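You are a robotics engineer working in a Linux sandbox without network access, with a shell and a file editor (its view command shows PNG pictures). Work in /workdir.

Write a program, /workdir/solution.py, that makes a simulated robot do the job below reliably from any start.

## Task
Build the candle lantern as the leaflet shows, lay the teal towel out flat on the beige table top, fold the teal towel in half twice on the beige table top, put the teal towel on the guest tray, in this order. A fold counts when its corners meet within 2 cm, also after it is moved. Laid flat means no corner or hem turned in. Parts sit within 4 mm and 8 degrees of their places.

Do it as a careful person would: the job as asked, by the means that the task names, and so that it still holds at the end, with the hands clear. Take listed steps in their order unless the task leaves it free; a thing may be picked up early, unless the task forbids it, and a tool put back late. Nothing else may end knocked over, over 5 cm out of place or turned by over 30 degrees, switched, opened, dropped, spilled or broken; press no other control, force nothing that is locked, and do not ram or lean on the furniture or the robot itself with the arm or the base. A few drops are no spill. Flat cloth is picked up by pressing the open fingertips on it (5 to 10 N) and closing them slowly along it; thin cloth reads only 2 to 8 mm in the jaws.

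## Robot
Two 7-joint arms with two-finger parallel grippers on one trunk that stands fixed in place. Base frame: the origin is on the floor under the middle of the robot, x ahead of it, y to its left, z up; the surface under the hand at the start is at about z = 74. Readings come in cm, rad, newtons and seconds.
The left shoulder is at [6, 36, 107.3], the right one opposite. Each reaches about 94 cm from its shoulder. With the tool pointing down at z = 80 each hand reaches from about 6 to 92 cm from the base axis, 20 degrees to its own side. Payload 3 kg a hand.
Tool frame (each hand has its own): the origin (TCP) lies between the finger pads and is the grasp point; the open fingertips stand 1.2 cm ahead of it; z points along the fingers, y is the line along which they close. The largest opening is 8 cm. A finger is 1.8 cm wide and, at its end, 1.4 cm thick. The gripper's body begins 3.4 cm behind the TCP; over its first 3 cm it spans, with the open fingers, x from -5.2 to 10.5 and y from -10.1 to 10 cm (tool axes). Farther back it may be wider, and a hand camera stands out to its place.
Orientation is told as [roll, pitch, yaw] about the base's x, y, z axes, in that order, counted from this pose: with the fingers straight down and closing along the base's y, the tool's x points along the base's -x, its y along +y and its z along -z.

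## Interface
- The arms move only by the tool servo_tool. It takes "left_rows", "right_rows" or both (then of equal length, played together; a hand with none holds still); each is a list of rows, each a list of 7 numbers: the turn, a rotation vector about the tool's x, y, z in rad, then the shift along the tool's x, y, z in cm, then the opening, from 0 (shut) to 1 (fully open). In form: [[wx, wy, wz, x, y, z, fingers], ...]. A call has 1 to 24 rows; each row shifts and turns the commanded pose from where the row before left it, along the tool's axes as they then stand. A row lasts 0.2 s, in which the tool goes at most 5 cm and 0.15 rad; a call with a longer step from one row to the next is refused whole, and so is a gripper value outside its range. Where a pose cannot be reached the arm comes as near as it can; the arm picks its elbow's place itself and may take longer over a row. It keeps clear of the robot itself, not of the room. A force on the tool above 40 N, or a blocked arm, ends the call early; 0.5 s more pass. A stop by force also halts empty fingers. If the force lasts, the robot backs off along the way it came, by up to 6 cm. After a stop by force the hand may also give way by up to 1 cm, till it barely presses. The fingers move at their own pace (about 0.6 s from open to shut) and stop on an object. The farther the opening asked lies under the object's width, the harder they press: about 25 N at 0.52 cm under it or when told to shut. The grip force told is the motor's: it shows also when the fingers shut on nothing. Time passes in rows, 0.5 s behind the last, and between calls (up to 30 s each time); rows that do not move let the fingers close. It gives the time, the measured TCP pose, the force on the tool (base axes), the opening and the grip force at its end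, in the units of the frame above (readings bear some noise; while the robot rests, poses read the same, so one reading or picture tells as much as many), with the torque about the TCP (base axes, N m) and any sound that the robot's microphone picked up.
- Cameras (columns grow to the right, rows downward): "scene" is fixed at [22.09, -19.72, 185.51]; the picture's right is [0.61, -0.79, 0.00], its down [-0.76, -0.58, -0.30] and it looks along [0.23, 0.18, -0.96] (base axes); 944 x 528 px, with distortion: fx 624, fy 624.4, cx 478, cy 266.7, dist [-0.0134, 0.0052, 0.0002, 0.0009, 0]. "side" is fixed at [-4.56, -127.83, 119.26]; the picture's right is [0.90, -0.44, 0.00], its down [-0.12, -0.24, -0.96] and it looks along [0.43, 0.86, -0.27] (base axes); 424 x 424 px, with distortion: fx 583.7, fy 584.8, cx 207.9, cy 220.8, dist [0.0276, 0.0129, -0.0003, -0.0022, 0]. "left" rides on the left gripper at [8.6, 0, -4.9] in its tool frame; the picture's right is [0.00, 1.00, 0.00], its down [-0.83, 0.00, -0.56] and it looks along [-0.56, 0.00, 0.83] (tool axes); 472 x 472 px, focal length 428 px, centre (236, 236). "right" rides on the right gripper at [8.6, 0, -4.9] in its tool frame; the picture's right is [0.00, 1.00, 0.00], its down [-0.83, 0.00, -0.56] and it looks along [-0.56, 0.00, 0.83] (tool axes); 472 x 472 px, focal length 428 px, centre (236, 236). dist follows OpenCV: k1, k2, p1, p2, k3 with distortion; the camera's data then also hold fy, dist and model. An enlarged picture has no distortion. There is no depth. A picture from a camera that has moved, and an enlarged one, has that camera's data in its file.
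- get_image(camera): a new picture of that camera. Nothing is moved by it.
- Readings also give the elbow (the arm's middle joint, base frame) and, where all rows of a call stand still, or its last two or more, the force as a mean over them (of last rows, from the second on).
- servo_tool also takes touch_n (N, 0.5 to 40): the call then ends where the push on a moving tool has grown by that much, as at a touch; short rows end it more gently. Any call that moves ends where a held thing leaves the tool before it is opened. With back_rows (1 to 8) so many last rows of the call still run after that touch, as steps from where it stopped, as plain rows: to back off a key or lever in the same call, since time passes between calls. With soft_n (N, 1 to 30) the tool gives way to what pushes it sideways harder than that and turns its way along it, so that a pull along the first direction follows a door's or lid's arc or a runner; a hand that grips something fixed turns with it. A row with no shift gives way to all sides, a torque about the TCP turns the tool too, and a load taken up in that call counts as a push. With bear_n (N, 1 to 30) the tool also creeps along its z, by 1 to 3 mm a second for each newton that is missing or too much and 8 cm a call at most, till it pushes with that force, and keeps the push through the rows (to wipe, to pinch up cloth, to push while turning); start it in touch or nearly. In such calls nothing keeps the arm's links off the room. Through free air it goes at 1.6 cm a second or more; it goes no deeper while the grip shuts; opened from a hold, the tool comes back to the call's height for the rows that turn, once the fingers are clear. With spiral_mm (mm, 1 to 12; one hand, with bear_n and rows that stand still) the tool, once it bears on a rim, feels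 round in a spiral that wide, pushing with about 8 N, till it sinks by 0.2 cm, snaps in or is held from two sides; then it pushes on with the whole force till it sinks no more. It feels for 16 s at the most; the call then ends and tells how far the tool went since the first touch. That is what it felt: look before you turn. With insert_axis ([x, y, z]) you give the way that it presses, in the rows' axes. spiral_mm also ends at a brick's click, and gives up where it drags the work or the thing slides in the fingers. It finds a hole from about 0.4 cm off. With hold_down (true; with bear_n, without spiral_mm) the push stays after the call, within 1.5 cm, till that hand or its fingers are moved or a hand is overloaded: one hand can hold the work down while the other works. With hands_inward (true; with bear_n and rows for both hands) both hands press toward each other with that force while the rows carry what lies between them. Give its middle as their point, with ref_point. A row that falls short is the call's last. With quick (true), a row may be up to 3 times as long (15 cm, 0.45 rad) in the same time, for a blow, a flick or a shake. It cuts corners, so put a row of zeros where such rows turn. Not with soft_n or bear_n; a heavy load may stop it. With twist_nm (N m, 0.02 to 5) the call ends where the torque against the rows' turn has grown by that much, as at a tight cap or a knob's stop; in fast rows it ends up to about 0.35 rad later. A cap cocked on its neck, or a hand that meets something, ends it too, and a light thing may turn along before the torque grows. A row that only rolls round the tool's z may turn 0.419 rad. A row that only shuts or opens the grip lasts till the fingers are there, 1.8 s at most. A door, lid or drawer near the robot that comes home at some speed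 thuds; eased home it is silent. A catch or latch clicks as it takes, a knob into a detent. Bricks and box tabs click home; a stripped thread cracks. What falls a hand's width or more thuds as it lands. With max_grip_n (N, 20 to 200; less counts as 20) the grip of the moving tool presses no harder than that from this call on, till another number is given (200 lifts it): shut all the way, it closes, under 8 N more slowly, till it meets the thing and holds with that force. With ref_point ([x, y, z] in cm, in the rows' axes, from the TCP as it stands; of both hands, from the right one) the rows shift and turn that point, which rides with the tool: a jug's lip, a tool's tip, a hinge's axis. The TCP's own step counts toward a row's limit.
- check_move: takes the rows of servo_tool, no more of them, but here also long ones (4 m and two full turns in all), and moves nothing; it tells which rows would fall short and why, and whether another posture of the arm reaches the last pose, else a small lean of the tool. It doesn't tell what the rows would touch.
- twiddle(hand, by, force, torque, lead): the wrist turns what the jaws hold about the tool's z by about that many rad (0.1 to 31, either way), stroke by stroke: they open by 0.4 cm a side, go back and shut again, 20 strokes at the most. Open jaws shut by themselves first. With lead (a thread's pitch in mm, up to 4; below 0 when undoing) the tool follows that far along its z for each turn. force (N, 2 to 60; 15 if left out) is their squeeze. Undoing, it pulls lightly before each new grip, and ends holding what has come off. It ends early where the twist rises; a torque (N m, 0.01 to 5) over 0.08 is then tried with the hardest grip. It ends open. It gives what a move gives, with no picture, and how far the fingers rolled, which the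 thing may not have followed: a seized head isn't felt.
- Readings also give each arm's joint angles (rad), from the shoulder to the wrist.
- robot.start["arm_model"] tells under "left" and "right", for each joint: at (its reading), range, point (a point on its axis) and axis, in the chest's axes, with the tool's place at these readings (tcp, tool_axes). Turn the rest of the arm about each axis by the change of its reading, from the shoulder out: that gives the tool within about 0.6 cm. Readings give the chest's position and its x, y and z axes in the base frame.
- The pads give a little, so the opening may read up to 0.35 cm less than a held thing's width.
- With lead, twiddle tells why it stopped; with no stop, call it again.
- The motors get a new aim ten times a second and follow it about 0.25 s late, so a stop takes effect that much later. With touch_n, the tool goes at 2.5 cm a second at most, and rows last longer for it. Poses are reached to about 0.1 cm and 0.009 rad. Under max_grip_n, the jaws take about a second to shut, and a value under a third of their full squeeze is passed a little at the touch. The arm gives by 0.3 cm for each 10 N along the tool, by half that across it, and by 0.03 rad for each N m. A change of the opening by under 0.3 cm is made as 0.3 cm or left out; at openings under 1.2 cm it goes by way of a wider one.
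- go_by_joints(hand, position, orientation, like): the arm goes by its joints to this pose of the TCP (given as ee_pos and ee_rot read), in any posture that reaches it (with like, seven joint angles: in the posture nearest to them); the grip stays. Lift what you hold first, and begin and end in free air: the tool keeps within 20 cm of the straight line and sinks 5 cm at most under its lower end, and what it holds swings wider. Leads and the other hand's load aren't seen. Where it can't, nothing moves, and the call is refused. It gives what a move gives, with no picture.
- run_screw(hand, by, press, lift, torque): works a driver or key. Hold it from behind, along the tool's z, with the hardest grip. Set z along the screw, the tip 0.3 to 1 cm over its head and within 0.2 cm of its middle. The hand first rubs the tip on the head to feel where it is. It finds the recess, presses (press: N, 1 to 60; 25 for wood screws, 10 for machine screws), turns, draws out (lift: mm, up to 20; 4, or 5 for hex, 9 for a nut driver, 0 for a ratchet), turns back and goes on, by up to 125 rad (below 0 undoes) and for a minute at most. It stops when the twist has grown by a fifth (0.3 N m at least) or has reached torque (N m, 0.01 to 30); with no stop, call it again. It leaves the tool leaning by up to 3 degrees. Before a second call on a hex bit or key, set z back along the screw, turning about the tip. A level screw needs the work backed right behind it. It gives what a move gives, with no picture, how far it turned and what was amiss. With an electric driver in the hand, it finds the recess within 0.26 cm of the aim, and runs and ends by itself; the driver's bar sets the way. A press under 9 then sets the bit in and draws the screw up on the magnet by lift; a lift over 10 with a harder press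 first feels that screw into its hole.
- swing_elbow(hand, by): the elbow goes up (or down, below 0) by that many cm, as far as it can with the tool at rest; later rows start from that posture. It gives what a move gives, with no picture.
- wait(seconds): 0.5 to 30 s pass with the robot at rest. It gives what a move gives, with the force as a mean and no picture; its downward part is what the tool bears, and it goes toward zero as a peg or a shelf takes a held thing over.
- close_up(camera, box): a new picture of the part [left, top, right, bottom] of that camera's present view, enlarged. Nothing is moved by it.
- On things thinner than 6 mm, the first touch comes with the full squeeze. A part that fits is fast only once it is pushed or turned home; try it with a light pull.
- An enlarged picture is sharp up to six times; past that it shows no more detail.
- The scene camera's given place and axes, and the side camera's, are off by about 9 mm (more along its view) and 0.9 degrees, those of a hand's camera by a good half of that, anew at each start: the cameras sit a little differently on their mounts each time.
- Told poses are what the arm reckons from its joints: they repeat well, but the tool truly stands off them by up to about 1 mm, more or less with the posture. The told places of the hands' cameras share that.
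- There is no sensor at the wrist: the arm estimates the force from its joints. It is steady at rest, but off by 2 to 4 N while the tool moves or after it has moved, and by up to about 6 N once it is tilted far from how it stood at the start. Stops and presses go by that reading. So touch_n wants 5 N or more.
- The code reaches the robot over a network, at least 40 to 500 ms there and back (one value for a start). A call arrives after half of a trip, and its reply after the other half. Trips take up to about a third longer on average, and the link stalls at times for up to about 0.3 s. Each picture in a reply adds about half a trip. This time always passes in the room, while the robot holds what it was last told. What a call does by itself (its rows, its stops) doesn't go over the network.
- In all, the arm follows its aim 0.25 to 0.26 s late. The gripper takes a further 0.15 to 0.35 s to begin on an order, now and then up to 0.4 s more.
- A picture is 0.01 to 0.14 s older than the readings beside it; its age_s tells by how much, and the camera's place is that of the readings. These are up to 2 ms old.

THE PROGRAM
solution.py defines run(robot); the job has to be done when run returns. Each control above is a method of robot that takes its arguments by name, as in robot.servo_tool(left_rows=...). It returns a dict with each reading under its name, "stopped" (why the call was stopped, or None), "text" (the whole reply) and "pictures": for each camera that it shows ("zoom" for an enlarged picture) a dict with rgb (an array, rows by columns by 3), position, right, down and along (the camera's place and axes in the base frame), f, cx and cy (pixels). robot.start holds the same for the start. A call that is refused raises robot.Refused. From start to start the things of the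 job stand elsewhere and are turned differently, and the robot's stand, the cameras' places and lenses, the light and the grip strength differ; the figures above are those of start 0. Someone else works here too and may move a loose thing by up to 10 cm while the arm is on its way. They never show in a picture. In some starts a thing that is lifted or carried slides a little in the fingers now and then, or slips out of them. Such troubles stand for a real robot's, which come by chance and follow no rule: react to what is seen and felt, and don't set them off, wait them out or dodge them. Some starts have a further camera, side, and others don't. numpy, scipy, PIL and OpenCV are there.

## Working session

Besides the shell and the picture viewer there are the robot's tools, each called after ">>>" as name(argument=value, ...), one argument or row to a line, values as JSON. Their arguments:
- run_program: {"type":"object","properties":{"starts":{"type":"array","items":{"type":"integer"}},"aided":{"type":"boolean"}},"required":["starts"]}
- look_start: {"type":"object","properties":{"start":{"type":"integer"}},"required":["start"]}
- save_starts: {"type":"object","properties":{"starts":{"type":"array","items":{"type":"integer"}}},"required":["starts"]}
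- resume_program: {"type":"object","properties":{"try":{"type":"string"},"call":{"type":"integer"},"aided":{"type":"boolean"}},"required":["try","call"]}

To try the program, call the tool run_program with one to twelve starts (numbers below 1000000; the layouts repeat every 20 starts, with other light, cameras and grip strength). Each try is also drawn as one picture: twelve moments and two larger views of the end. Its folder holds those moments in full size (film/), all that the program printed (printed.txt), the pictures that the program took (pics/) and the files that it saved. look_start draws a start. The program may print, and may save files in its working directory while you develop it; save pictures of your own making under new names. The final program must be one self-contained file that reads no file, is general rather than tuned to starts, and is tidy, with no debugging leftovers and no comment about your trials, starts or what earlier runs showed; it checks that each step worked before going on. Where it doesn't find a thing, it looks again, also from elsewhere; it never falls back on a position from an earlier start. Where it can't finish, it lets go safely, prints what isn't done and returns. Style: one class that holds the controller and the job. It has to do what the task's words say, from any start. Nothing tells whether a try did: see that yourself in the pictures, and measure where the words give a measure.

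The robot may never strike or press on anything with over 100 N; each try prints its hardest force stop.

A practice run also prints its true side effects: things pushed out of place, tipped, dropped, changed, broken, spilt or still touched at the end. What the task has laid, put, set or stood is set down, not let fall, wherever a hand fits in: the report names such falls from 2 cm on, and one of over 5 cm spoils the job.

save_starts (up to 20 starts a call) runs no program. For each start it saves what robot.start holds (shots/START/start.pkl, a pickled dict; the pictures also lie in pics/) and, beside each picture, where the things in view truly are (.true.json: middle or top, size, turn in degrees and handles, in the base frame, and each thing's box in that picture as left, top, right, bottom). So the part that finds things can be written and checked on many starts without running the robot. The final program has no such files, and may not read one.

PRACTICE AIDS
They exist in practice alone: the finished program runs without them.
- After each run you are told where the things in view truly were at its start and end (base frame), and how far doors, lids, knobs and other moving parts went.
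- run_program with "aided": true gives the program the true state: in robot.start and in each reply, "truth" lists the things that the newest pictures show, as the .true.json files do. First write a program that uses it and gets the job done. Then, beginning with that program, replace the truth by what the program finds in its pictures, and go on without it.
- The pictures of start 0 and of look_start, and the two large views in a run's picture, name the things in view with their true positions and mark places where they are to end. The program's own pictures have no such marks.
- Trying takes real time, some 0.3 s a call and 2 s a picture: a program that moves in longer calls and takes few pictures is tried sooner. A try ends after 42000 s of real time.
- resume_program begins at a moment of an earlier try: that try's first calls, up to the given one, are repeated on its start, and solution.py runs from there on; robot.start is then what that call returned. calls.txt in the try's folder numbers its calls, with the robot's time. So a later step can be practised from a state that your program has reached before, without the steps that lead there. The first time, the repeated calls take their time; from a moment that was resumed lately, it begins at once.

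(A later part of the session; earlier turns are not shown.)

```bash
cd /workdir && sed -n 800,1170p src/main.py
```

```text
                break
            grip = self.tip_grip(hand, tip, across(tip.inward) if crosswise else tip.inward, 3.2 + 0.6 * attempt)
            if not self.pinch({hand: (grip.xy, grip.axes)}, 6.0 if attempt or crosswise else 5.0):
                return wrap(heading(tip.inward) - grip.yaw)
            crosswise = not crosswise
        raise RuntimeError("a tip of the towel could not be pinched")

    def stretch(self, span, yaws):
        """Lifts the towel with both hands and draws it taut; returns how far apart the hands are."""
        bench = self.bench
        x = max(bench.near + 23, 53)
        self.move({hand: [(above(self.at(hand), max(12, self.at(hand)[2] - TABLE)),),
                          (above((x, bench.middle + SIDE[hand] * span / 2), 34), attitude(yaws[hand]))]
                   for hand in HANDS})
        for _ in range(3):
            self.check_hold(HANDS)
            self.move({hand: [(above((x, bench.middle + SIDE[hand] * 27), 34),)] for hand in HANDS}, 0.5, touch_n=5)
            span = self.at("left")[1] - self.at("right")[1]
            if span > 53 or self.state["right_wrist_force"][1] - self.state["left_wrist_force"][1] > 4:
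                break
        self.check_hold(HANDS)
        return span

    def spread(self, span, yaws, length, margin):
        """Lays the towel, which hangs so long from both hands, on the bench from the far side to the near.
        Its hem meets the table in motion, so that it trails out. margin is the cloth in the fingers."""
        bench = self.bench
        end = bench.near + margin
        run = min(length + 8, bench.far + 0.3 - end)

        def path(hand, points):
            y = bench.middle + SIDE[hand] * span / 2
            axes = self.stance(hand, above((end, y), 2.4), {yaws[hand]: 0}).axes
            return [(above((end + back, y), height), axes) for back, height in points]

        self.move({hand: path(hand, [(run, length + 1.2)]) for hand in HANDS}, 3)
        self.note(self.robot.wait(seconds=1.5))
        self.check_hold(HANDS)
        curve = [(run - 3, length + 0.2), (run - 11, length - 2.7), (0.42 * run, 0.6 * length), (3.5, 4.4), (0, 2.4)]
        self.move({hand: path(hand, curve) for hand in HANDS}, 4.8)

    def trail(self, hand):
        """Hangs the towel from one hand and draws its end along the table; returns the tip of that end.

        The end has to meet the table at a shallow angle, or it rolls under and shows blunt.
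        """
        free, side, top = OTHER[hand], SIDE[hand], 56
        x, y = max(self.near + 18, 47), np.clip(self.bench.middle - side * 16, -16, 16)

        def pose(along, height):
            return above((x, y + side * along), height), attitude(0, -0.027 * max(0, height - 23))

        for attempt in range(4):
            self.park(free)
            self.move({hand: [pose(0, top)]})
            self.note(self.robot.wait(seconds=2))
            self.move({hand: [pose(26, top - 10.5), pose(45, 0.7 * top - 14.5)],
                       free: [(), self.viewpoint(above((x, y + side * 9), 0), 40, 0.3)]})
            self.check_hold([hand])
            tail = self.find_towel(self.look(free))
            tip = min(tail.tips, key=lambda tip: side * tip.point[1], default=None) if tail else None
            if not tip or side * (tip.point[1] - y) > 22:
                top = max(34, top - 11)
            elif tip.angle < 126 or attempt > 1:
                return tip
        raise RuntimeError("the towel's hanging end was not found")

    def spread_by_diagonal(self, towel, skip):
        """Hangs the towel by a tip and takes the tip that hangs lowest, till both are opposite corners.

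        A square tip is likely a true corner. So are those that trailed when the towel was last laid, and
        of a folded towel the near left one; of a heap, one toward the right hand is preferred. skip passes
        over tips that were tried in vain.
        """
        folded = towel.area > 0.85 * towel.box.length * towel.box.width
        liking = vec(-0.2, 0.2) if folded else vec(0.12, 0) if towel.area > 450 else vec(0.03, -0.06)

        def hand_for(tip):
            return "left" if tip.point[1] > self.bench.middle + 4 else "right"

        def cost(tip):
            return abs(tip.angle - 105) / 25 + self.tip_grip(hand_for(tip), tip, tip.inward).cost - liking @ tip.point

        tip = sorted(towel.tips, key=cost)[skip % len(towel.tips)]
        hand = hand_for(tip)
        self.park(OTHER[hand])
        runs = {hand: self.take_tip(hand, tip)}
        self.rise([hand], 6)
        for hangs in range(1, 5):
            free, side = OTHER[hand], SIDE[hand]
            if self.held[free]:
                self.move({hand: [(self.at(hand) + (0, 0, 6),)], free: [(self.at(free) + (0, side * 6, -8),)]}, 3)
                self.release([free], 5.0)
                self.move({free: [(self.at(free) + (0, -side * 8, 6),)]})
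            runs[free] = self.take_tip(free, self.trail(hand), crosswise=True)
            yaws = {key: float(np.clip(wrap(-SIDE[key] * math.pi / 2 - runs[key]), -1.5, 1.5)) for key in HANDS}
            span = self.stretch(np.linalg.norm(self.at("left") - self.at("right")), yaws)
            if span > (47, 45, 40, 0)[hangs - 1]:
                break
            hand = free
        self.spread(span - 4, yaws, 25.5, 5.0)
        self.release(HANDS)
        self.rise(HANDS, 8)

    def square_tips(self, towel):
        """For each corner of the towel's rectangle, nearest first, the square tip that lies in it, or None."""
        box = towel.box
        corners = [box.middle + a * box.length / 2 * box.axis + b * box.width / 2 * across(box.axis)
                   for a in (-1, 1) for b in (-1, 1)]
        return [next((tip for tip in towel.tips if tip.angle < 131 and np.linalg.norm(tip.point - corner) < 3), None)
                for corner in sorted(corners, key=lambda corner: corner[0])]

    def long_edge(self, towel):
        """A long edge to lift the towel by, with a grip for each end; or None.

        That is the near edge if it lies clean. Else it is the farthest one that shows from end to end,
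        for one that runs under other cloth would wrap the towel round itself.
        """
        pairs = [(pair, 1) for pair in itertools.combinations(towel.tips, 2)]
        near_tips = self.square_tips(towel)[:2]
        if all(near_tips) and towel.area > 0.9 * TOWEL.length * TOWEL.width and towel.box.width > TOWEL.width - 0.3:
            pairs.append((near_tips, -1))
        choices = []
        for pair, way in pairs:
            right, left = sorted(pair, key=lambda tip: tip.point[1])
            edge = left.point - right.point
            misfit, outward = np.linalg.norm(edge) - TOWEL.length, -way * unit(across(edge))
            behind = np.sum((towel.points - left.point) @ outward < 0) * CELL ** 2
            if edge[1] < 25 or not -7 < misfit < 2.5 or behind < 200 or min(left.angle, right.angle) > 135:
                continue
            score = self.hem_score(towel.view, right.point, left.point)
            if score > 0.66:
                tips, turn = {"left": left, "right": right}, math.pi / 2 - heading(edge)
                grips = {hand: self.tip_grip(hand, tips[hand], outward, turn=turn) for hand in HANDS}
                cost = abs(misfit) / 2 - 8 * score + sum(max(0, tip.angle - 112) / 15 - 0.2 * tip.point[0] for tip in pair)
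                if max(grip.fault for grip in grips.values()) < 1.5:
                    choices.append(Record(cost=cost + 50 * way, tips=tips, grips=grips, turn=turn, outward=outward))
        return min(choices, key=lambda choice: choice.cost, default=None)

    def spread_by_edge(self, edge):
        missed, margin = HANDS, 3.6
        self.travel({hand: (above(grip.xy, 15), grip.axes, 5.0) for hand, grip in edge.grips.items()})
        for extra in (0, 0.9, 1.8):
            spots = {hand: edge.grips[hand].xy + extra * edge.tips[hand].inward for hand in missed}
            if extra:
                missed = self.pinch({hand: (spots[hand], edge.grips[hand].axes) for hand in missed}, 5.0 + extra / 2, start=3.3)
            else:
                missed = self.pinch({hand: (spots[hand] - 0.3 * edge.tips[hand].inward - 1.5 * edge.outward, edge.grips[hand].axes)
                                     for hand in missed}, 4.4, 1, 3.3, edge.outward)
            if not missed:
                break
        else:
            raise RuntimeError("a corner of the towel could not be pinched")
        yaws = {hand: wrap(grip.yaw + edge.turn) for hand, grip in edge.grips.items()}
        span = self.stretch(min(np.linalg.norm(self.at("left") - self.at("right")), 36), yaws)
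        self.spread(span - (1.2 if span < 45 else 4), yaws, TOWEL.width + 1.7 - margin, margin)
        if edge.outward[0] > 0:
            self.turn_out(vec(-1, 0), 2.4)
        else:
            self.release(HANDS, 6.0, vec(1, 0))
            self.rise(HANDS, 8)

    def lies_flat(self, towel):
        """Whether the outline is that of the whole towel, with four square corners, all on the table."""
        return (all(self.square_tips(towel)) and towel.area > 0.962 * TOWEL.length * TOWEL.width
                and abs(towel.box.axis[1]) > 0.85 and towel.points[:, 0].min() > self.near - 0.6)

    def flatten(self):
        """Spreads the towel till it lies flat; returns its outline."""
        lifts = setbacks = 0
        for _ in range(24):
            try:
                towel = self.look_at_towel()
                if self.lies_flat(towel):
                    return towel
                edge = self.long_edge(towel) if lifts < 6 and setbacks < 2 else None
                lifts = lifts + 1 if edge else 0
                if edge:
                    self.spread_by_edge(edge)
                else:
                    self.spread_by_diagonal(towel, setbacks)
                setbacks = 0
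            except RuntimeError as trouble:
                print(f"Setback: {trouble}")
                setbacks += 1
                self.let_go()
        raise RuntimeError("the towel could not be laid flat")

    # ------------------------------------------------------------------ folding the towel

    @staticmethod
    def leftward(towel):
        """The axis of the towel's rectangle that points most to the left."""
        axis = max((towel.box.axis, across(towel.box.axis)), key=lambda axis: abs(axis[1]))
        return axis * np.sign(axis[1])

    @staticmethod
    def crossing(towel, axis, along):
        """The two ends of a cut across the towel, so far along an axis from its middle; the right one first."""
        lengthwise, crosswise = ((towel.points - towel.box.middle) @ np.c_[axis, across(axis)]).T
        cut = crosswise[np.abs(lengthwise - along) < 1]
        if not len(cut):
            raise RuntimeError("the towel's outline has a gap")
        return towel.box.middle + along * axis + np.outer(np.percentile(cut, (0.5, 99.5)), across(axis))

    def check_fold(self, towel, length, width):
        if not (-2 < towel.box.length - length < 3.5 and -1.5 < towel.box.width - width < 3
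                and towel.area > 0.85 * towel.box.length * towel.box.width):
            raise RuntimeError(f"the folded towel measures {towel.box.length:.1f} by {towel.box.width:.1f} cm")

    def folding_place(self):
        """Where the middle of the first fold is to lie: in reach, beside the tray and clear of the leaflet."""
        foot, back = self.leaflet.foot, self.leaflet.back

        def farthest(y):
            sides = np.clip(y + vec(-2, 24) - foot[1], -LEAFLET.width / 2, LEAFLET.width / 2)
            return np.min(foot[0] - sides * back[1] / back[0]) - TOWEL.width / 2 - 7.5

        y, nearest = max(self.tray.middle[1] + 28.5, -13), max(self.near + 14.5, 40.5)
        if farthest(y) < nearest + 1 and back[1] < 0:
            y = max(y, -4)
        x = max(nearest, min(farthest(y), max(54, nearest + 2)))
        return x, max(y, 36 - math.sqrt(max(0, 77 ** 2 - (x + 5.5) ** 2)))

    def first_fold(self, towel):
        """Lifts the towel by its short midline, so that it hangs double, and lays it down to the right.

        The next fold will push the inner layer out by its own thickness. To share that between both
        pairs of corners, the wrists lean apart here, which sets the upper layer a little nearer.
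        """
        outward, reach = -across(self.leftward(towel)), TOWEL.width / 2 - 3.2
        x, y = self.folding_place()
        spots = {hand: self.crossing(towel, outward, SIDE[hand] * reach).mean(0) + 0.3 * across(outward) for hand in HANDS}
        lean = max((0.05, 0.15, 0.25), key=lambda pitch: pitch - self.strain("left", above(spots["left"] + (1, -3), 2), attitude(0, pitch)))
        pitches, rolls = {"left": lean, "right": lean - 0.35}, {"left": TUNE.far, "right": -TUNE.near}
        grips = {hand: (spots[hand], attitude(heading(outward) + TUNE.psi, pitches[hand])) for hand in HANDS}

        def paths(points):
            return {hand: [(above((x + SIDE[hand] * reach, y + back), height),
                            tilted(attitude(TUNE.psi, pitches[hand]), vec(0, 1), np.clip(rolls[hand], -most, most)))
                           for back, height, most in points] for hand in HANDS}

        self.travel({hand: (above(xy, 18) + (0, 6 * SIDE[hand], 0), axes, 6.0) for hand, (xy, axes) in grips.items()})
        if self.pinch(grips, 6.0, start=2.0):
            raise RuntimeError("the towel's midline could not be pinched")
        self.move(paths([(towel.box.middle[1] - y, 12, 0), (towel.box.middle[1] - y + 2, 25, 0.5), (26, 24, 1.2)]), 3)
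        self.note(self.robot.wait(seconds=1.5))
        self.check_hold(HANDS)
        self.move(paths([(23, 22.5, 1.2), (15, 19.7, 1.2), (10, 13.3, 1.0), (5, 7.5, 0.7), (2, 4.6, 0.35), (0, 3, 0.2)]), 4.8)
        self.release(HANDS)
        self.rise(HANDS, 8)
        half = self.look_at_towel(vec(x + 2, y + 10), 50)
        self.check_fold(half, TOWEL.width, TOWEL.length / 2)
        return half

    def second_fold(self, half):
        """Takes both layers at the far edge and turns them over, kept taut, onto the near edge."""
        axis = self.leftward(half)
        edge = np.array([self.crossing(half, axis, along)[0] for along in np.linspace(-5, 8, 6)])
        axis = unit(vec(np.polyfit(edge[:, 1], edge[:, 0], 1)[0], 1))
        outward, grips, hems = -across(axis), {}, {}
        for hand in HANDS:
            along = (half.box.middle - edge.mean(0)) @ axis + SIDE[hand] * (half.box.width / 2 - (4.0 if hand == "left" else 3.2))
            spot = edge.mean(0) + along * axis
            grips[hand] = spot - TUNE.margin * outward, attitude(heading(outward) - SIDE[hand] * math.pi / 2, -0.25)
            hems[hand] = spot - TOWEL.width * outward
        self.travel({hand: (above(xy, 16), axes, TUNE.margin + 0.8) for hand, (xy, axes) in grips.items()})
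        self.pinch(grips, TUNE.margin + 0.8, 2, 2.8, outward, lift=(*(-TUNE.ease * outward), 2))
        self.check_hold(HANDS, 0.45)
        first, paths = TOWEL.width - TUNE.margin + 0.4 - TUNE.ease, {}
        for hand in HANDS:
            last = TUNE.end + TUNE.margin - 4.6 + TUNE.extra * (hand == "right")
            arc = [((1 + math.cos(angle)) / 2, 1.2 + (TUNE.apex - 1.2) * math.sin(angle))
                   for angle in np.linspace(0.4, 2.8, 8)] + [(0, 2.8)]
            paths[hand] = [on_tips(above(hems[hand] + (last + (first - last) * share) * outward + (1 - share) * TUNE.drift * axis,
                                         height), tilted(grips[hand][1], -outward, TUNE.roll * (1 - share))) for share, height in arc]
        self.move(paths, 2.8)
        self.check_hold(HANDS, 0.3)
        self.turn_out(-outward, TUNE.gape)
        packet = self.look_at_towel((hems["left"] + hems["right"]) / 2 + 7 * outward, 42)
        self.check_fold(packet, TOWEL.length / 2, TOWEL.width / 2)
        return packet

    def put_on_tray(self, packet):
        """Takes the folded towel by its last fold and draws it, fold first, over the rim into the tray."""
        axis, side = self.leftward(packet), across(self.tray.axis)
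        outward, yaw = -across(axis), heading(axis)
        spot = self.crossing(packet, axis, 0.3)[0] - 5.5 * outward
        self.travel({"right": (above(spot, 16), attitude(yaw), 6.3)})
        self.pinch({"right": (spot, attitude(yaw))}, 6.3, 4, 4.0, outward)
        self.check_hold(["right"], 0.7)
        start, square = self.at("right")[:2], heading(self.tray.axis)
        bay = self.tray.middle + TRAY.bay * self.tray.axis
        turn = [(start + (4, -3), 5, yaw - 0.4, 0.1), (start + (5, -9), 5, yaw - 1, 0.2), (start + (4, -15), 5.5, square, 0.25)]
        enter = [(bay + back * side, height, square, lean)
                 for back, height, lean in ((21, 6, 0.3), (17, 8.5, 0.5), (3, 8.5, 0.5), (-1.5, 7.5, 0.5), (-2.4, 5, 0))]
        self.move({"right": [(above(xy, height), tilted(attitude(yaw), across(vec(math.cos(yaw), math.sin(yaw))), lean))
                             for xy, height, yaw, lean in turn + enter]}, 1.8)
        self.check_hold(["right"], 0.5)
        self.move({"right": [(above(self.at("right"), 3.4),)]}, 0.5, touch_n=6)
        self.release(["right"], 6.5, side)
        self.rise(["right"], 8, 2)
        packet = self.look_at_towel(bay, 42)
        self.check_fold(packet, TOWEL.length / 2, TOWEL.width / 2)
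        if np.any(np.abs((packet.points - bay) @ np.c_[self.tray.axis, side]).max(0) > vec(*TRAY.bay_size) / 2 + 1.5):
            raise RuntimeError("the towel does not lie within the tray")

    def serve_towel(self):
        for _ in range(4):
            towel = self.flatten()
            try:
                self.put_on_tray(self.second_fold(self.first_fold(towel)))
                return
            except RuntimeError as trouble:
                print(f"Setback: {trouble}")
                self.let_go()
        raise RuntimeError("the towel could not be folded and laid on the tray")

    # ------------------------------------------------------------------ the job

    def lay_down(self, hand):
        """Lays whatever a hand holds on a free part of the table."""
        if self.held[hand] in PARTS:
            self.set_down(hand, self.free_spot([hand]), math.asin(self.pose[hand][1][2, 0]))
            return
        x, y = max(self.near + 14, 46), self.bench.middle
        self.travel({hand: (above((x, y - 6 * SIDE[hand]), 26), attitude())})
        self.move({hand: [(above((x, y + 12 * SIDE[hand]), 9),)]}, 3)
        self.move({hand: [(above(self.at(hand), 4),)]}, 0.5, touch_n=8)
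        self.release([hand])

    def let_go(self):
        """Sets down whatever the hands still hold and takes them clear."""
        for hand in HANDS:
            if self.gap(hand) < 0.1:
                if self.held[hand] in PARTS:
                    self.last_seen[self.held[hand]] = self.at(hand)
                self.held[hand] = None
        if all(self.held.values()):
            self.held["left"] = None
        for hand in sorted(HANDS, key=lambda hand: bool(self.held[hand])):
            for _ in range(3):
                try:
                    if self.held[hand]:
                        self.lay_down(hand)
                    if self.gap(hand) < OPEN - 2:
                        self.fingers([hand], [min(OPEN, self.gap(hand) + 3)])
                    self.park(hand)
                    break
                except (RuntimeError, self.robot.Refused) as trouble:
                    print(f"Setback: {trouble}")

    def run(self):
        steps = [("the lantern", self.build_lantern), ("the towel", self.serve_towel)]
        while steps:
            try:
                steps[0][1]()
                steps.pop(0)
            except (RuntimeError, self.robot.Refused) as trouble:
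                print(f"Not done: {' and '.join(name for name, _ in steps)} ({trouble}).")
                self.let_go()
                return
        self.park("right")
        print("Done: the lantern is built and the folded towel lies on the tray.")


def run(robot):
    Job(robot).run()
```

```bash
cd /workdir && cat dev/spy.py dev/b3.py lab/s2.py lab/ld.py tools/go.sh tools/build.sh
```

```text
# ---------------- development logging ----------------
import sys as _sys, pickle as _pickle, traceback as _tb, time as _time
_CAP=620
def _f(x,n=2):
    if isinstance(x,(float,np.floating)): return f'{x:.{n}f}'
    if isinstance(x,np.ndarray): return '['+' '.join(_f(float(v),n) for v in x.ravel())+']' if x.size<=8 else '#'
    if isinstance(x,Record):
        if hasattr(x,'picture'): return f'v{x.n}'
        if hasattr(x,'area'): return f'towel(area {x.area:.0f} {x.box.length:.1f}x{x.box.width:.1f} at {_f(x.box.middle,1)} ax {_f(x.box.axis)} {"" if x.whole else "CUT "}tips '+' '.join(f'{_f(t.point,0)}{t.angle:.0f}' for t in x.tips[:7])+')'
        return '('+' '.join(f'{k}={_f(v,n)}' for k,v in vars(x).items() if k not in('axes','grips','tips','view'))+')'
    if isinstance(x,dict): return '{'+' '.join(f'{str(k)[:3]}:{_f(v,n)}' for k,v in x.items())+'}'
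    if isinstance(x,(list,tuple)): return '('+' '.join(_f(v,n) for v in x[:8])+')'
    return str(x)
class _Spy:
    def __init__(s,r):
        s.r=r; s.start=r.start; s.Refused=r.Refused; s.truth={}; s.n=0; s.calls=0; s.take(r.start); s.stack=[]; s.job=None; s.arm=open('arm.txt','w')
    def take(s,x):
        for t in x.get('truth') or []: s.truth[t['name']+('_top' if 'top' in t else '')]=t
    def __getattr__(s,name):
        def call(**k):
            if s.job.state['t']>_CAP: raise TimeoutError('cap')
            s.calls+=1; x=getattr(s.r,name)(**k); s.take(x)
            if 'left_elbow' in x: print(s.calls,x['t'],s.stack[-1:],*[x[h+q] for h in HANDS for q in('_ee_pos','_elbow','_wrist_force','_finger_gap')],x['left_joint angles'],file=s.arm,flush=True)
            if name=='get_image':
                s.n+=1; p=dict(x['pictures'][k['camera']]); tag=s.stack[-2] if len(s.stack)>1 else 'x'
                _pickle.dump((p,x.get('truth'),{**{a:b for a,b in s.job.state.items() if a not in('pictures','truth','arm_model')},'hand':k['camera'],'mount':dict(s.job.mount),'wood':dict(s.job.wood)}),open(f'p{s.n:03d}_{tag}_{k["camera"][0]}.pkl','wb'))
            elif x.get('stopped') and 'as was asked' not in x['stopped']: print(f'   !! #{s.calls} {x["stopped"][:110]}')
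            return x
        return call
def _tw(spy):
    t=spy.truth.get('teal towel',{}); K=np.array(t.get('own_corners') or [])
    if not len(K): return ''
    return ' '.join(_f(k-[0,0,74],1) for k in K)+f" open {t.get('lies_open')}"
def _wrap(name,truth=None,pose=False):
    fn=getattr(Job,name)
    def w(self,*a,**k):
        spy=self.robot; spy.stack.append(name); out='?'
        try:
            r=fn(self,*a,**k); out=_f(r); 
            if name=='look': r.n=spy.n
            return r
        except RuntimeError as e: out='RAISED '+str(e)[:60]; raise
        finally:
            spy.stack.pop()
            if name!='look':
                st=self.state; ex=truth(self,spy,*a) if truth else ''
                if pose: ex+=' | '+' '.join(f"{h[0].upper()}{_f(np.array(st[h+'_ee_pos']),1)} g{st[h+'_finger_gap']} f{_f(np.array(st[h+'_wrist_force']),0)}" for h in HANDS if self.at(h)[2]<110 or self.held[h])
                print(f"{st['t']:.0f}s #{spy.calls} {' '*len(spy.stack)}{name} {' '.join(_f(x,1) for x in a if isinstance(x,(str,float)) or hasattr(x,'picture'))} -> {out} {ex}",flush=True)
    setattr(Job,name,w)
_N={'cup':'brass candle cup','candle':'votive candle','chimney':'amber glass chimney'}
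def _tp(spy,n):
    t=spy.truth.get(_N.get(n,n)); return f"T{t['centre']} tilt {t.get('tilt')} yaw {t.get('yaw')}" if t else ''
_fl=Job.look
def _look(self,hand):
    spy=self.robot; spy.stack.append('look'); v=_fl(self,hand); spy.stack.pop(); v.n=spy.n; return v
Job.look=_look
_wrap('find_tray',lambda j,s:_f(j.tray)+_tp(s,'guest tray'))
_wrap('find_edges',lambda j,s,v:f"near {j.near:.1f} wall {j.wall:.1f} T{s.truth.get('beige table top_top',{}).get('top')}")
_wrap('find_leaflet',lambda j,s,*v:_f(j.leaflet)+_tp(s,'leaflet'))
_wrap('find_parts',lambda j,s,n,v:' '.join(_tp(s,k).split(' tilt')[0] for k in n))
_wrap('calibrate',lambda j,s,h,*a:_f(j.mount[h],3))
_wrap('foot_offset'); _wrap('sight_ring'); _wrap('search'); _wrap('free_spot'); _wrap('part_views'); _wrap('survey')
_wrap('pick',lambda j,s,h,n:_tp(s,n),True); _wrap('set_down',None,True); _wrap('insert',lambda j,s,n,b:_tp(s,n)+_tp(s,'guest tray'),True)
_wrap('look_at_towel',lambda j,s,*a:f'v{s.n} T '+_tw(s)); _wrap('pinch',lambda j,s,*a:_tw(s),True); _wrap('take_tip'); _wrap('stretch',None,True); _wrap('spread',lambda j,s,*a:_tw(s),True); _wrap('turn_out',lambda j,s,*a:_tw(s),True); _wrap('release',lambda j,s,*a:_tw(s),True); _wrap('raise_elbow',lambda j,s:str(j.state['left_elbow']))
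for _n in('trail','long_edge','lies_flat','spread_by_diagonal','spread_by_edge','first_fold','second_fold','put_on_tray','let_go','seated'): _wrap(_n)
_fg=Job.fingers
def _fingers(self,hands,op,**o):
    p=self.at('right').copy(); r=_fg(self,hands,op,**o)
    if 'spiral_mm' in o: print('   SPIRAL from',_f(p),'by',_f(self.at('right')-p))
    return r
Job.fingers=_fingers
_mv=Job.move
def _move(self,paths,*a,**o):
    r=_mv(self,paths,*a,**o)
    for h,p in paths.items():
        g=[w[0] for w in p if len(w) and w[0] is not None]
        if g and 'touch_n' not in o and np.linalg.norm(g[-1]-self.at(h))>1: print('   SHORT',h,self.robot.stack[-1:],_f(g[-1],1),_f(self.at(h),1),self.state[h+'_joint angles'])
    if self.state['left_elbow'][1]>(self.wall or 60)-9: print('   ELBOW',self.state['left_elbow'])
    return r
Job.move=_move
_LAY={61.33:0,64.05:1,62.8:2,56.39:3,51.23:4,55.45:5,56.58:6,61.77:7,47.97:8,50.57:9,60.44:10,56.5:11,63.5:12,52.71:13,64.25:14,55.01:15,53.52:16,52.31:17,56.28:18,60.8:19}
def _layout(j): return _LAY.get(j.robot.start['left_ee_pos'][0],-1)
def _job(j): j.run()
def run(robot):
    out=_sys.stdout; _sys.stdout=open('log.txt','w'); spy=_Spy(robot); j=spy.job=Job(spy); t0=_time.time()
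    try: _job(j)
    except Exception: _tb.print_exc(file=_sys.stdout)
    print('END',j.state['t'],'real',int(_time.time()-t0)); _sys.stdout.close(); _sys.stdout=out
import os, random, json
_CAP=1500; _REAL=5900; _T0=_time.time()
_R=random.Random(os.urandom(8))
_O=[0,1,2,3]
_pl=Job.play
def _play(j,*a,**k):
    if _time.time()-_T0>_REAL: raise TimeoutError('real cap')
    return _pl(j,*a,**k)
Job.play=_play
def _K(j): return np.array(j.robot.truth.get('teal towel',{}).get('own_corners',np.zeros((4,3))))-[0,0,74]
def _L(j): return _K(j)[_O]
def _D(j): L=_L(j)[:,:2]; return max(np.linalg.norm(a-b) for a in L for b in L)
def _rec(j,tag,**k): print('DATA',json.dumps(dict(tag=tag,t=j.state['t'],v=j.robot.n,K=_K(j).round(2).tolist(),O=[int(o) for o in _O],top=round(j.robot.truth['teal towel'].get('top_z',74)-74,2),**k)),flush=True)
def _draw(R): TUNE.__dict__.update(psi=R.uniform(-.2,-.12),near=R.uniform(.58,.72),far=R.uniform(-.18,0.),margin=4.6,end=R.uniform(5.0,6.2),apex=10.4,gape=3.2,extra=R.uniform(.3,1.1),drift=0.,ease=R.choice([.6,1.2]),roll=R.choice([0,0,.15]))
def _shot(j,hand,pose,other=None):
    j.travel({hand:pose,**(other or {})}); j.robot.stack.append('snap'); j.look(hand); j.robot.stack.pop()
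def _top(j,xy,h=19):
    for p in(.58,.45,.3):
        pose=j.viewpoint(above(xy,1),h,p,0)
        if j.strain('right',*pose[:2])<.5: return _shot(j,'right',pose)
def _low(j,xy):
    for y in(-1.57,-1.8,-2.05,-2.3):
        pose=j.viewpoint(above(xy,1),12.5,-.42,y)
        if j.strain('left',*pose[:2])<.1 and j.room(*pose[:2])>2:
            j.travel({'right':(above((48,-22),24),attitude())}); _shot(j,'left',pose); j.park('left'); return
def _views(j,low=True):
    c=_L(j)[:,:2].mean(0)
    try:
        _top(j,c+(2,-2))
        if low: _low(j,c+(1.5,0))
    except RuntimeError as e: print('VIEW FAILED',e); j.park('left')
def _tug(j,u,first):
    R=_R; w=across(u); L=_L(j); q=(L[:,:2]-L[0,:2])@np.c_[u,w]; both=q[2,0]-q[1,0]>1.4 and q[3,0]>2.2
    P=dict(drop=.5 if both else R.choice([-.3,-.15,0,.1]),bear=R.choice([7,10]),m=R.choice([3.3,3.8]),inset=R.choice([2.5,3.5]),h=R.choice([1.8,3.]),over=R.choice([.2,.7]))
    TUNE.drop,TUNE.bear=P['drop'],P['bear']
    d=vec(-.1 if not both else 1.,np.clip(q[:3,1].mean(),-.5,.8))-q[3]; d+=P['over']*unit(d); s=d[0]*u+d[1]*w
    spot=L[3,:2]+P['m']*u-P['inset']*w; axes=attitude(heading(u)+math.pi/2); op=P['m']+(.7 if not both else 2.4); A=L
    j.travel({'right':(above(spot-op/2*u,12),axes,op)})
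    miss=j.pinch({'right':(spot,axes)},op,1,4.2,-u,3,(0,0,P['h'])); g=j.gap('right'); B=_L(j); p=j.at('right').copy()-(0,0,P['h']); C=B
    if not miss:
        j.move({'right':[(p+(*(.6*s),P['h']),),(p+(*s,.7),)]},.9); C=_L(j)
    j.release(['right'],op+.6,u); E=_L(j); j.rise(['right'],6,2)
    _rec(j,'tug',**P,both=bool(both),d=d.round(2).tolist(),u=u.round(3).tolist(),g=g,z=round(p[2]-75.2,2),A=A.round(2).tolist(),B=B.round(2).tolist(),C=C.round(2).tolist(),E=E.round(2).tolist())
def _round(j):
    _draw(_R); towel=j.flatten(); K=_K(j); o=np.argsort(K[:,1]); b=sorted(o[:2],key=lambda i:K[i,0]); t=sorted(o[2:],key=lambda i:K[i,0]); _O[:]=[b[0],t[0],t[1],b[1]]
    _rec(j,'flat',**{k:round(v,2) for k,v in vars(TUNE).items()})
    try: half=j.first_fold(towel)
    finally: _rec(j,'half')
    H=_L(j); u=unit((H[3]-H[0])[:2]); _top(j,H[1,:2]+(2,-2))
    try: p=j.second_fold(half)
    finally: _rec(j,'packet')
    _views(j)
    for i in range(4):
        if _D(j)>6.5 or (i>1 and _D(j)<1.7): break
        _tug(j,u,i==0); _views(j,i==0)
    _rec(j,'packet2')
    if _D(j)<2.3:
        p=j.look_at_towel(_L(j)[:,:2].mean(0)+(7,-11),42)
        try: j.put_on_tray(p)
        finally: _rec(j,'tray')
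        _top(j,_L(j)[:,:2].mean(0)-(2,2),22)
def _job(j):
    j.build_lantern()
    for _ in range(3):
        try: _round(j)
        except RuntimeError as e: print('Setback:',e); j.let_go()
        if _time.time()-_T0>_REAL-1200: break
from ld import *
import json
def snaps(run='043'):
    for d in sorted(glob.glob(f'/workdir/runs/{run}_start*')):
        recs=[json.loads(l[5:]) for l in open(d+'/log.txt') if l.startswith('DATA')]
        for f in sorted(glob.glob(d+'/p*_snap_*.pkl')):
            n=int(f.split('/p')[-1][:3]); r=[r for r in recs if r['v']<n][-1]
            yield d[-3:],n,r['tag'],f[-5],r['O'],f
COL=[(0,0,255),(0,200,255),(0,255,0),(255,0,255)]
def full(v):
    im=v.picture['rgb'][:,:,::-1].astype(np.float32); return np.ascontiguousarray(np.clip(im*190/np.percentile(im[:350],85),0,255).astype(np.uint8))
def crop(j,v,L,r=100,mark=True,z=1.6):
    im=full(v); P=j.pixels(v,L); c=P.mean(0); 
    im=cv2.warpAffine(im,np.float32([[z,0,z*(r-c[0])],[0,z,z*(r-c[1])]]),(int(2*r*z),)*2,flags=cv2.INTER_CUBIC)
    if mark:
        for p,k in zip(P,COL): cv2.circle(im,tuple(int(x) for x in z*(p-c+r)),2,k,-1)
    return im
if __name__=='__main__':
    tags,hand=sys.argv[1].split(','),sys.argv[2]; ims=[]
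    S=[s for s in snaps(sys.argv[5] if len(sys.argv)>5 else '043') if s[2] in tags and s[3]==hand]; print(len(S))
    for s,n,tag,h,O,f in S[int(sys.argv[3]):int(sys.argv[4])]:
        j,v,K=load(f); L=K[O] if tag!='half' else K[O][:2]
        im=crop(j,v,L); cv2.putText(im,f'{s} {n} {tag}',(4,14),0,.5,(255,255,255),1); ims.append(im)
    show(ims,4,320)
import sys,pickle,glob,re,numpy as np,cv2
sys.path.insert(0,'/workdir/src'); import importlib, main as M
from main import *
class R: pass
def load(f):
    p,t,s=pickle.load(open(f,'rb')); r=R(); r.start=s; r.get_image=lambda camera:{'pictures':{camera:p}}
    j=Job(r); j.mount=s['mount']; j.wood=dict(s['wood']); v=j.look(s['hand'])
    tw=[x for x in t or [] if x['name']=='teal towel']; K=np.array(tw[0]['own_corners']) if tw else None
    return j,v,K
def looks(run):
    for d in sorted(glob.glob(f'/workdir/runs/{run}_start*')):
        for l in open(d+'/log.txt'):
            if m:=re.search(r' look_at_towel .*area (\d+) .* v(\d+)',l):
                yield d.split('start')[1],int(m[2]),int(m[1]),glob.glob(f'{d}/p{int(m[2]):03d}*.pkl')[0]
def show(ims,cols,W=300,name='a'):
    ims=[cv2.resize(i,(W,W*i.shape[0]//i.shape[1]),interpolation=cv2.INTER_AREA) for i in ims]
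    while len(ims)%cols: ims.append(ims[0]*0)
    cv2.imwrite(f'/workdir/v/{name}.png',np.vstack([np.hstack(ims[i:i+cols]) for i in range(0,len(ims),cols)]))
def img(v):
    im=v.picture['rgb'][:350,:,::-1].astype(np.float32); return np.ascontiguousarray(np.clip(im*170/np.percentile(im,80),0,255).astype(np.uint8))
# go.sh "layout stage" files... : mock, then build with a fresh stamp
cd /workdir; M=$1; shift
echo "_STAMP=$(date +%s)" > dev/stamp.py; sh tools/build.sh dev/stamp.py "$@" && python3 tools/mock.py $M; grep -A12 Traceback /tmp/mock/log.txt; tail -2 /tmp/mock/log.txt | cut -c1-160
echo "_STAMP=1$(date +%s)" > dev/stamp.py; sh tools/build.sh dev/stamp.py "$@"
cd /workdir; cat src/main.py dev/spy.py "$@" > solution.py
```

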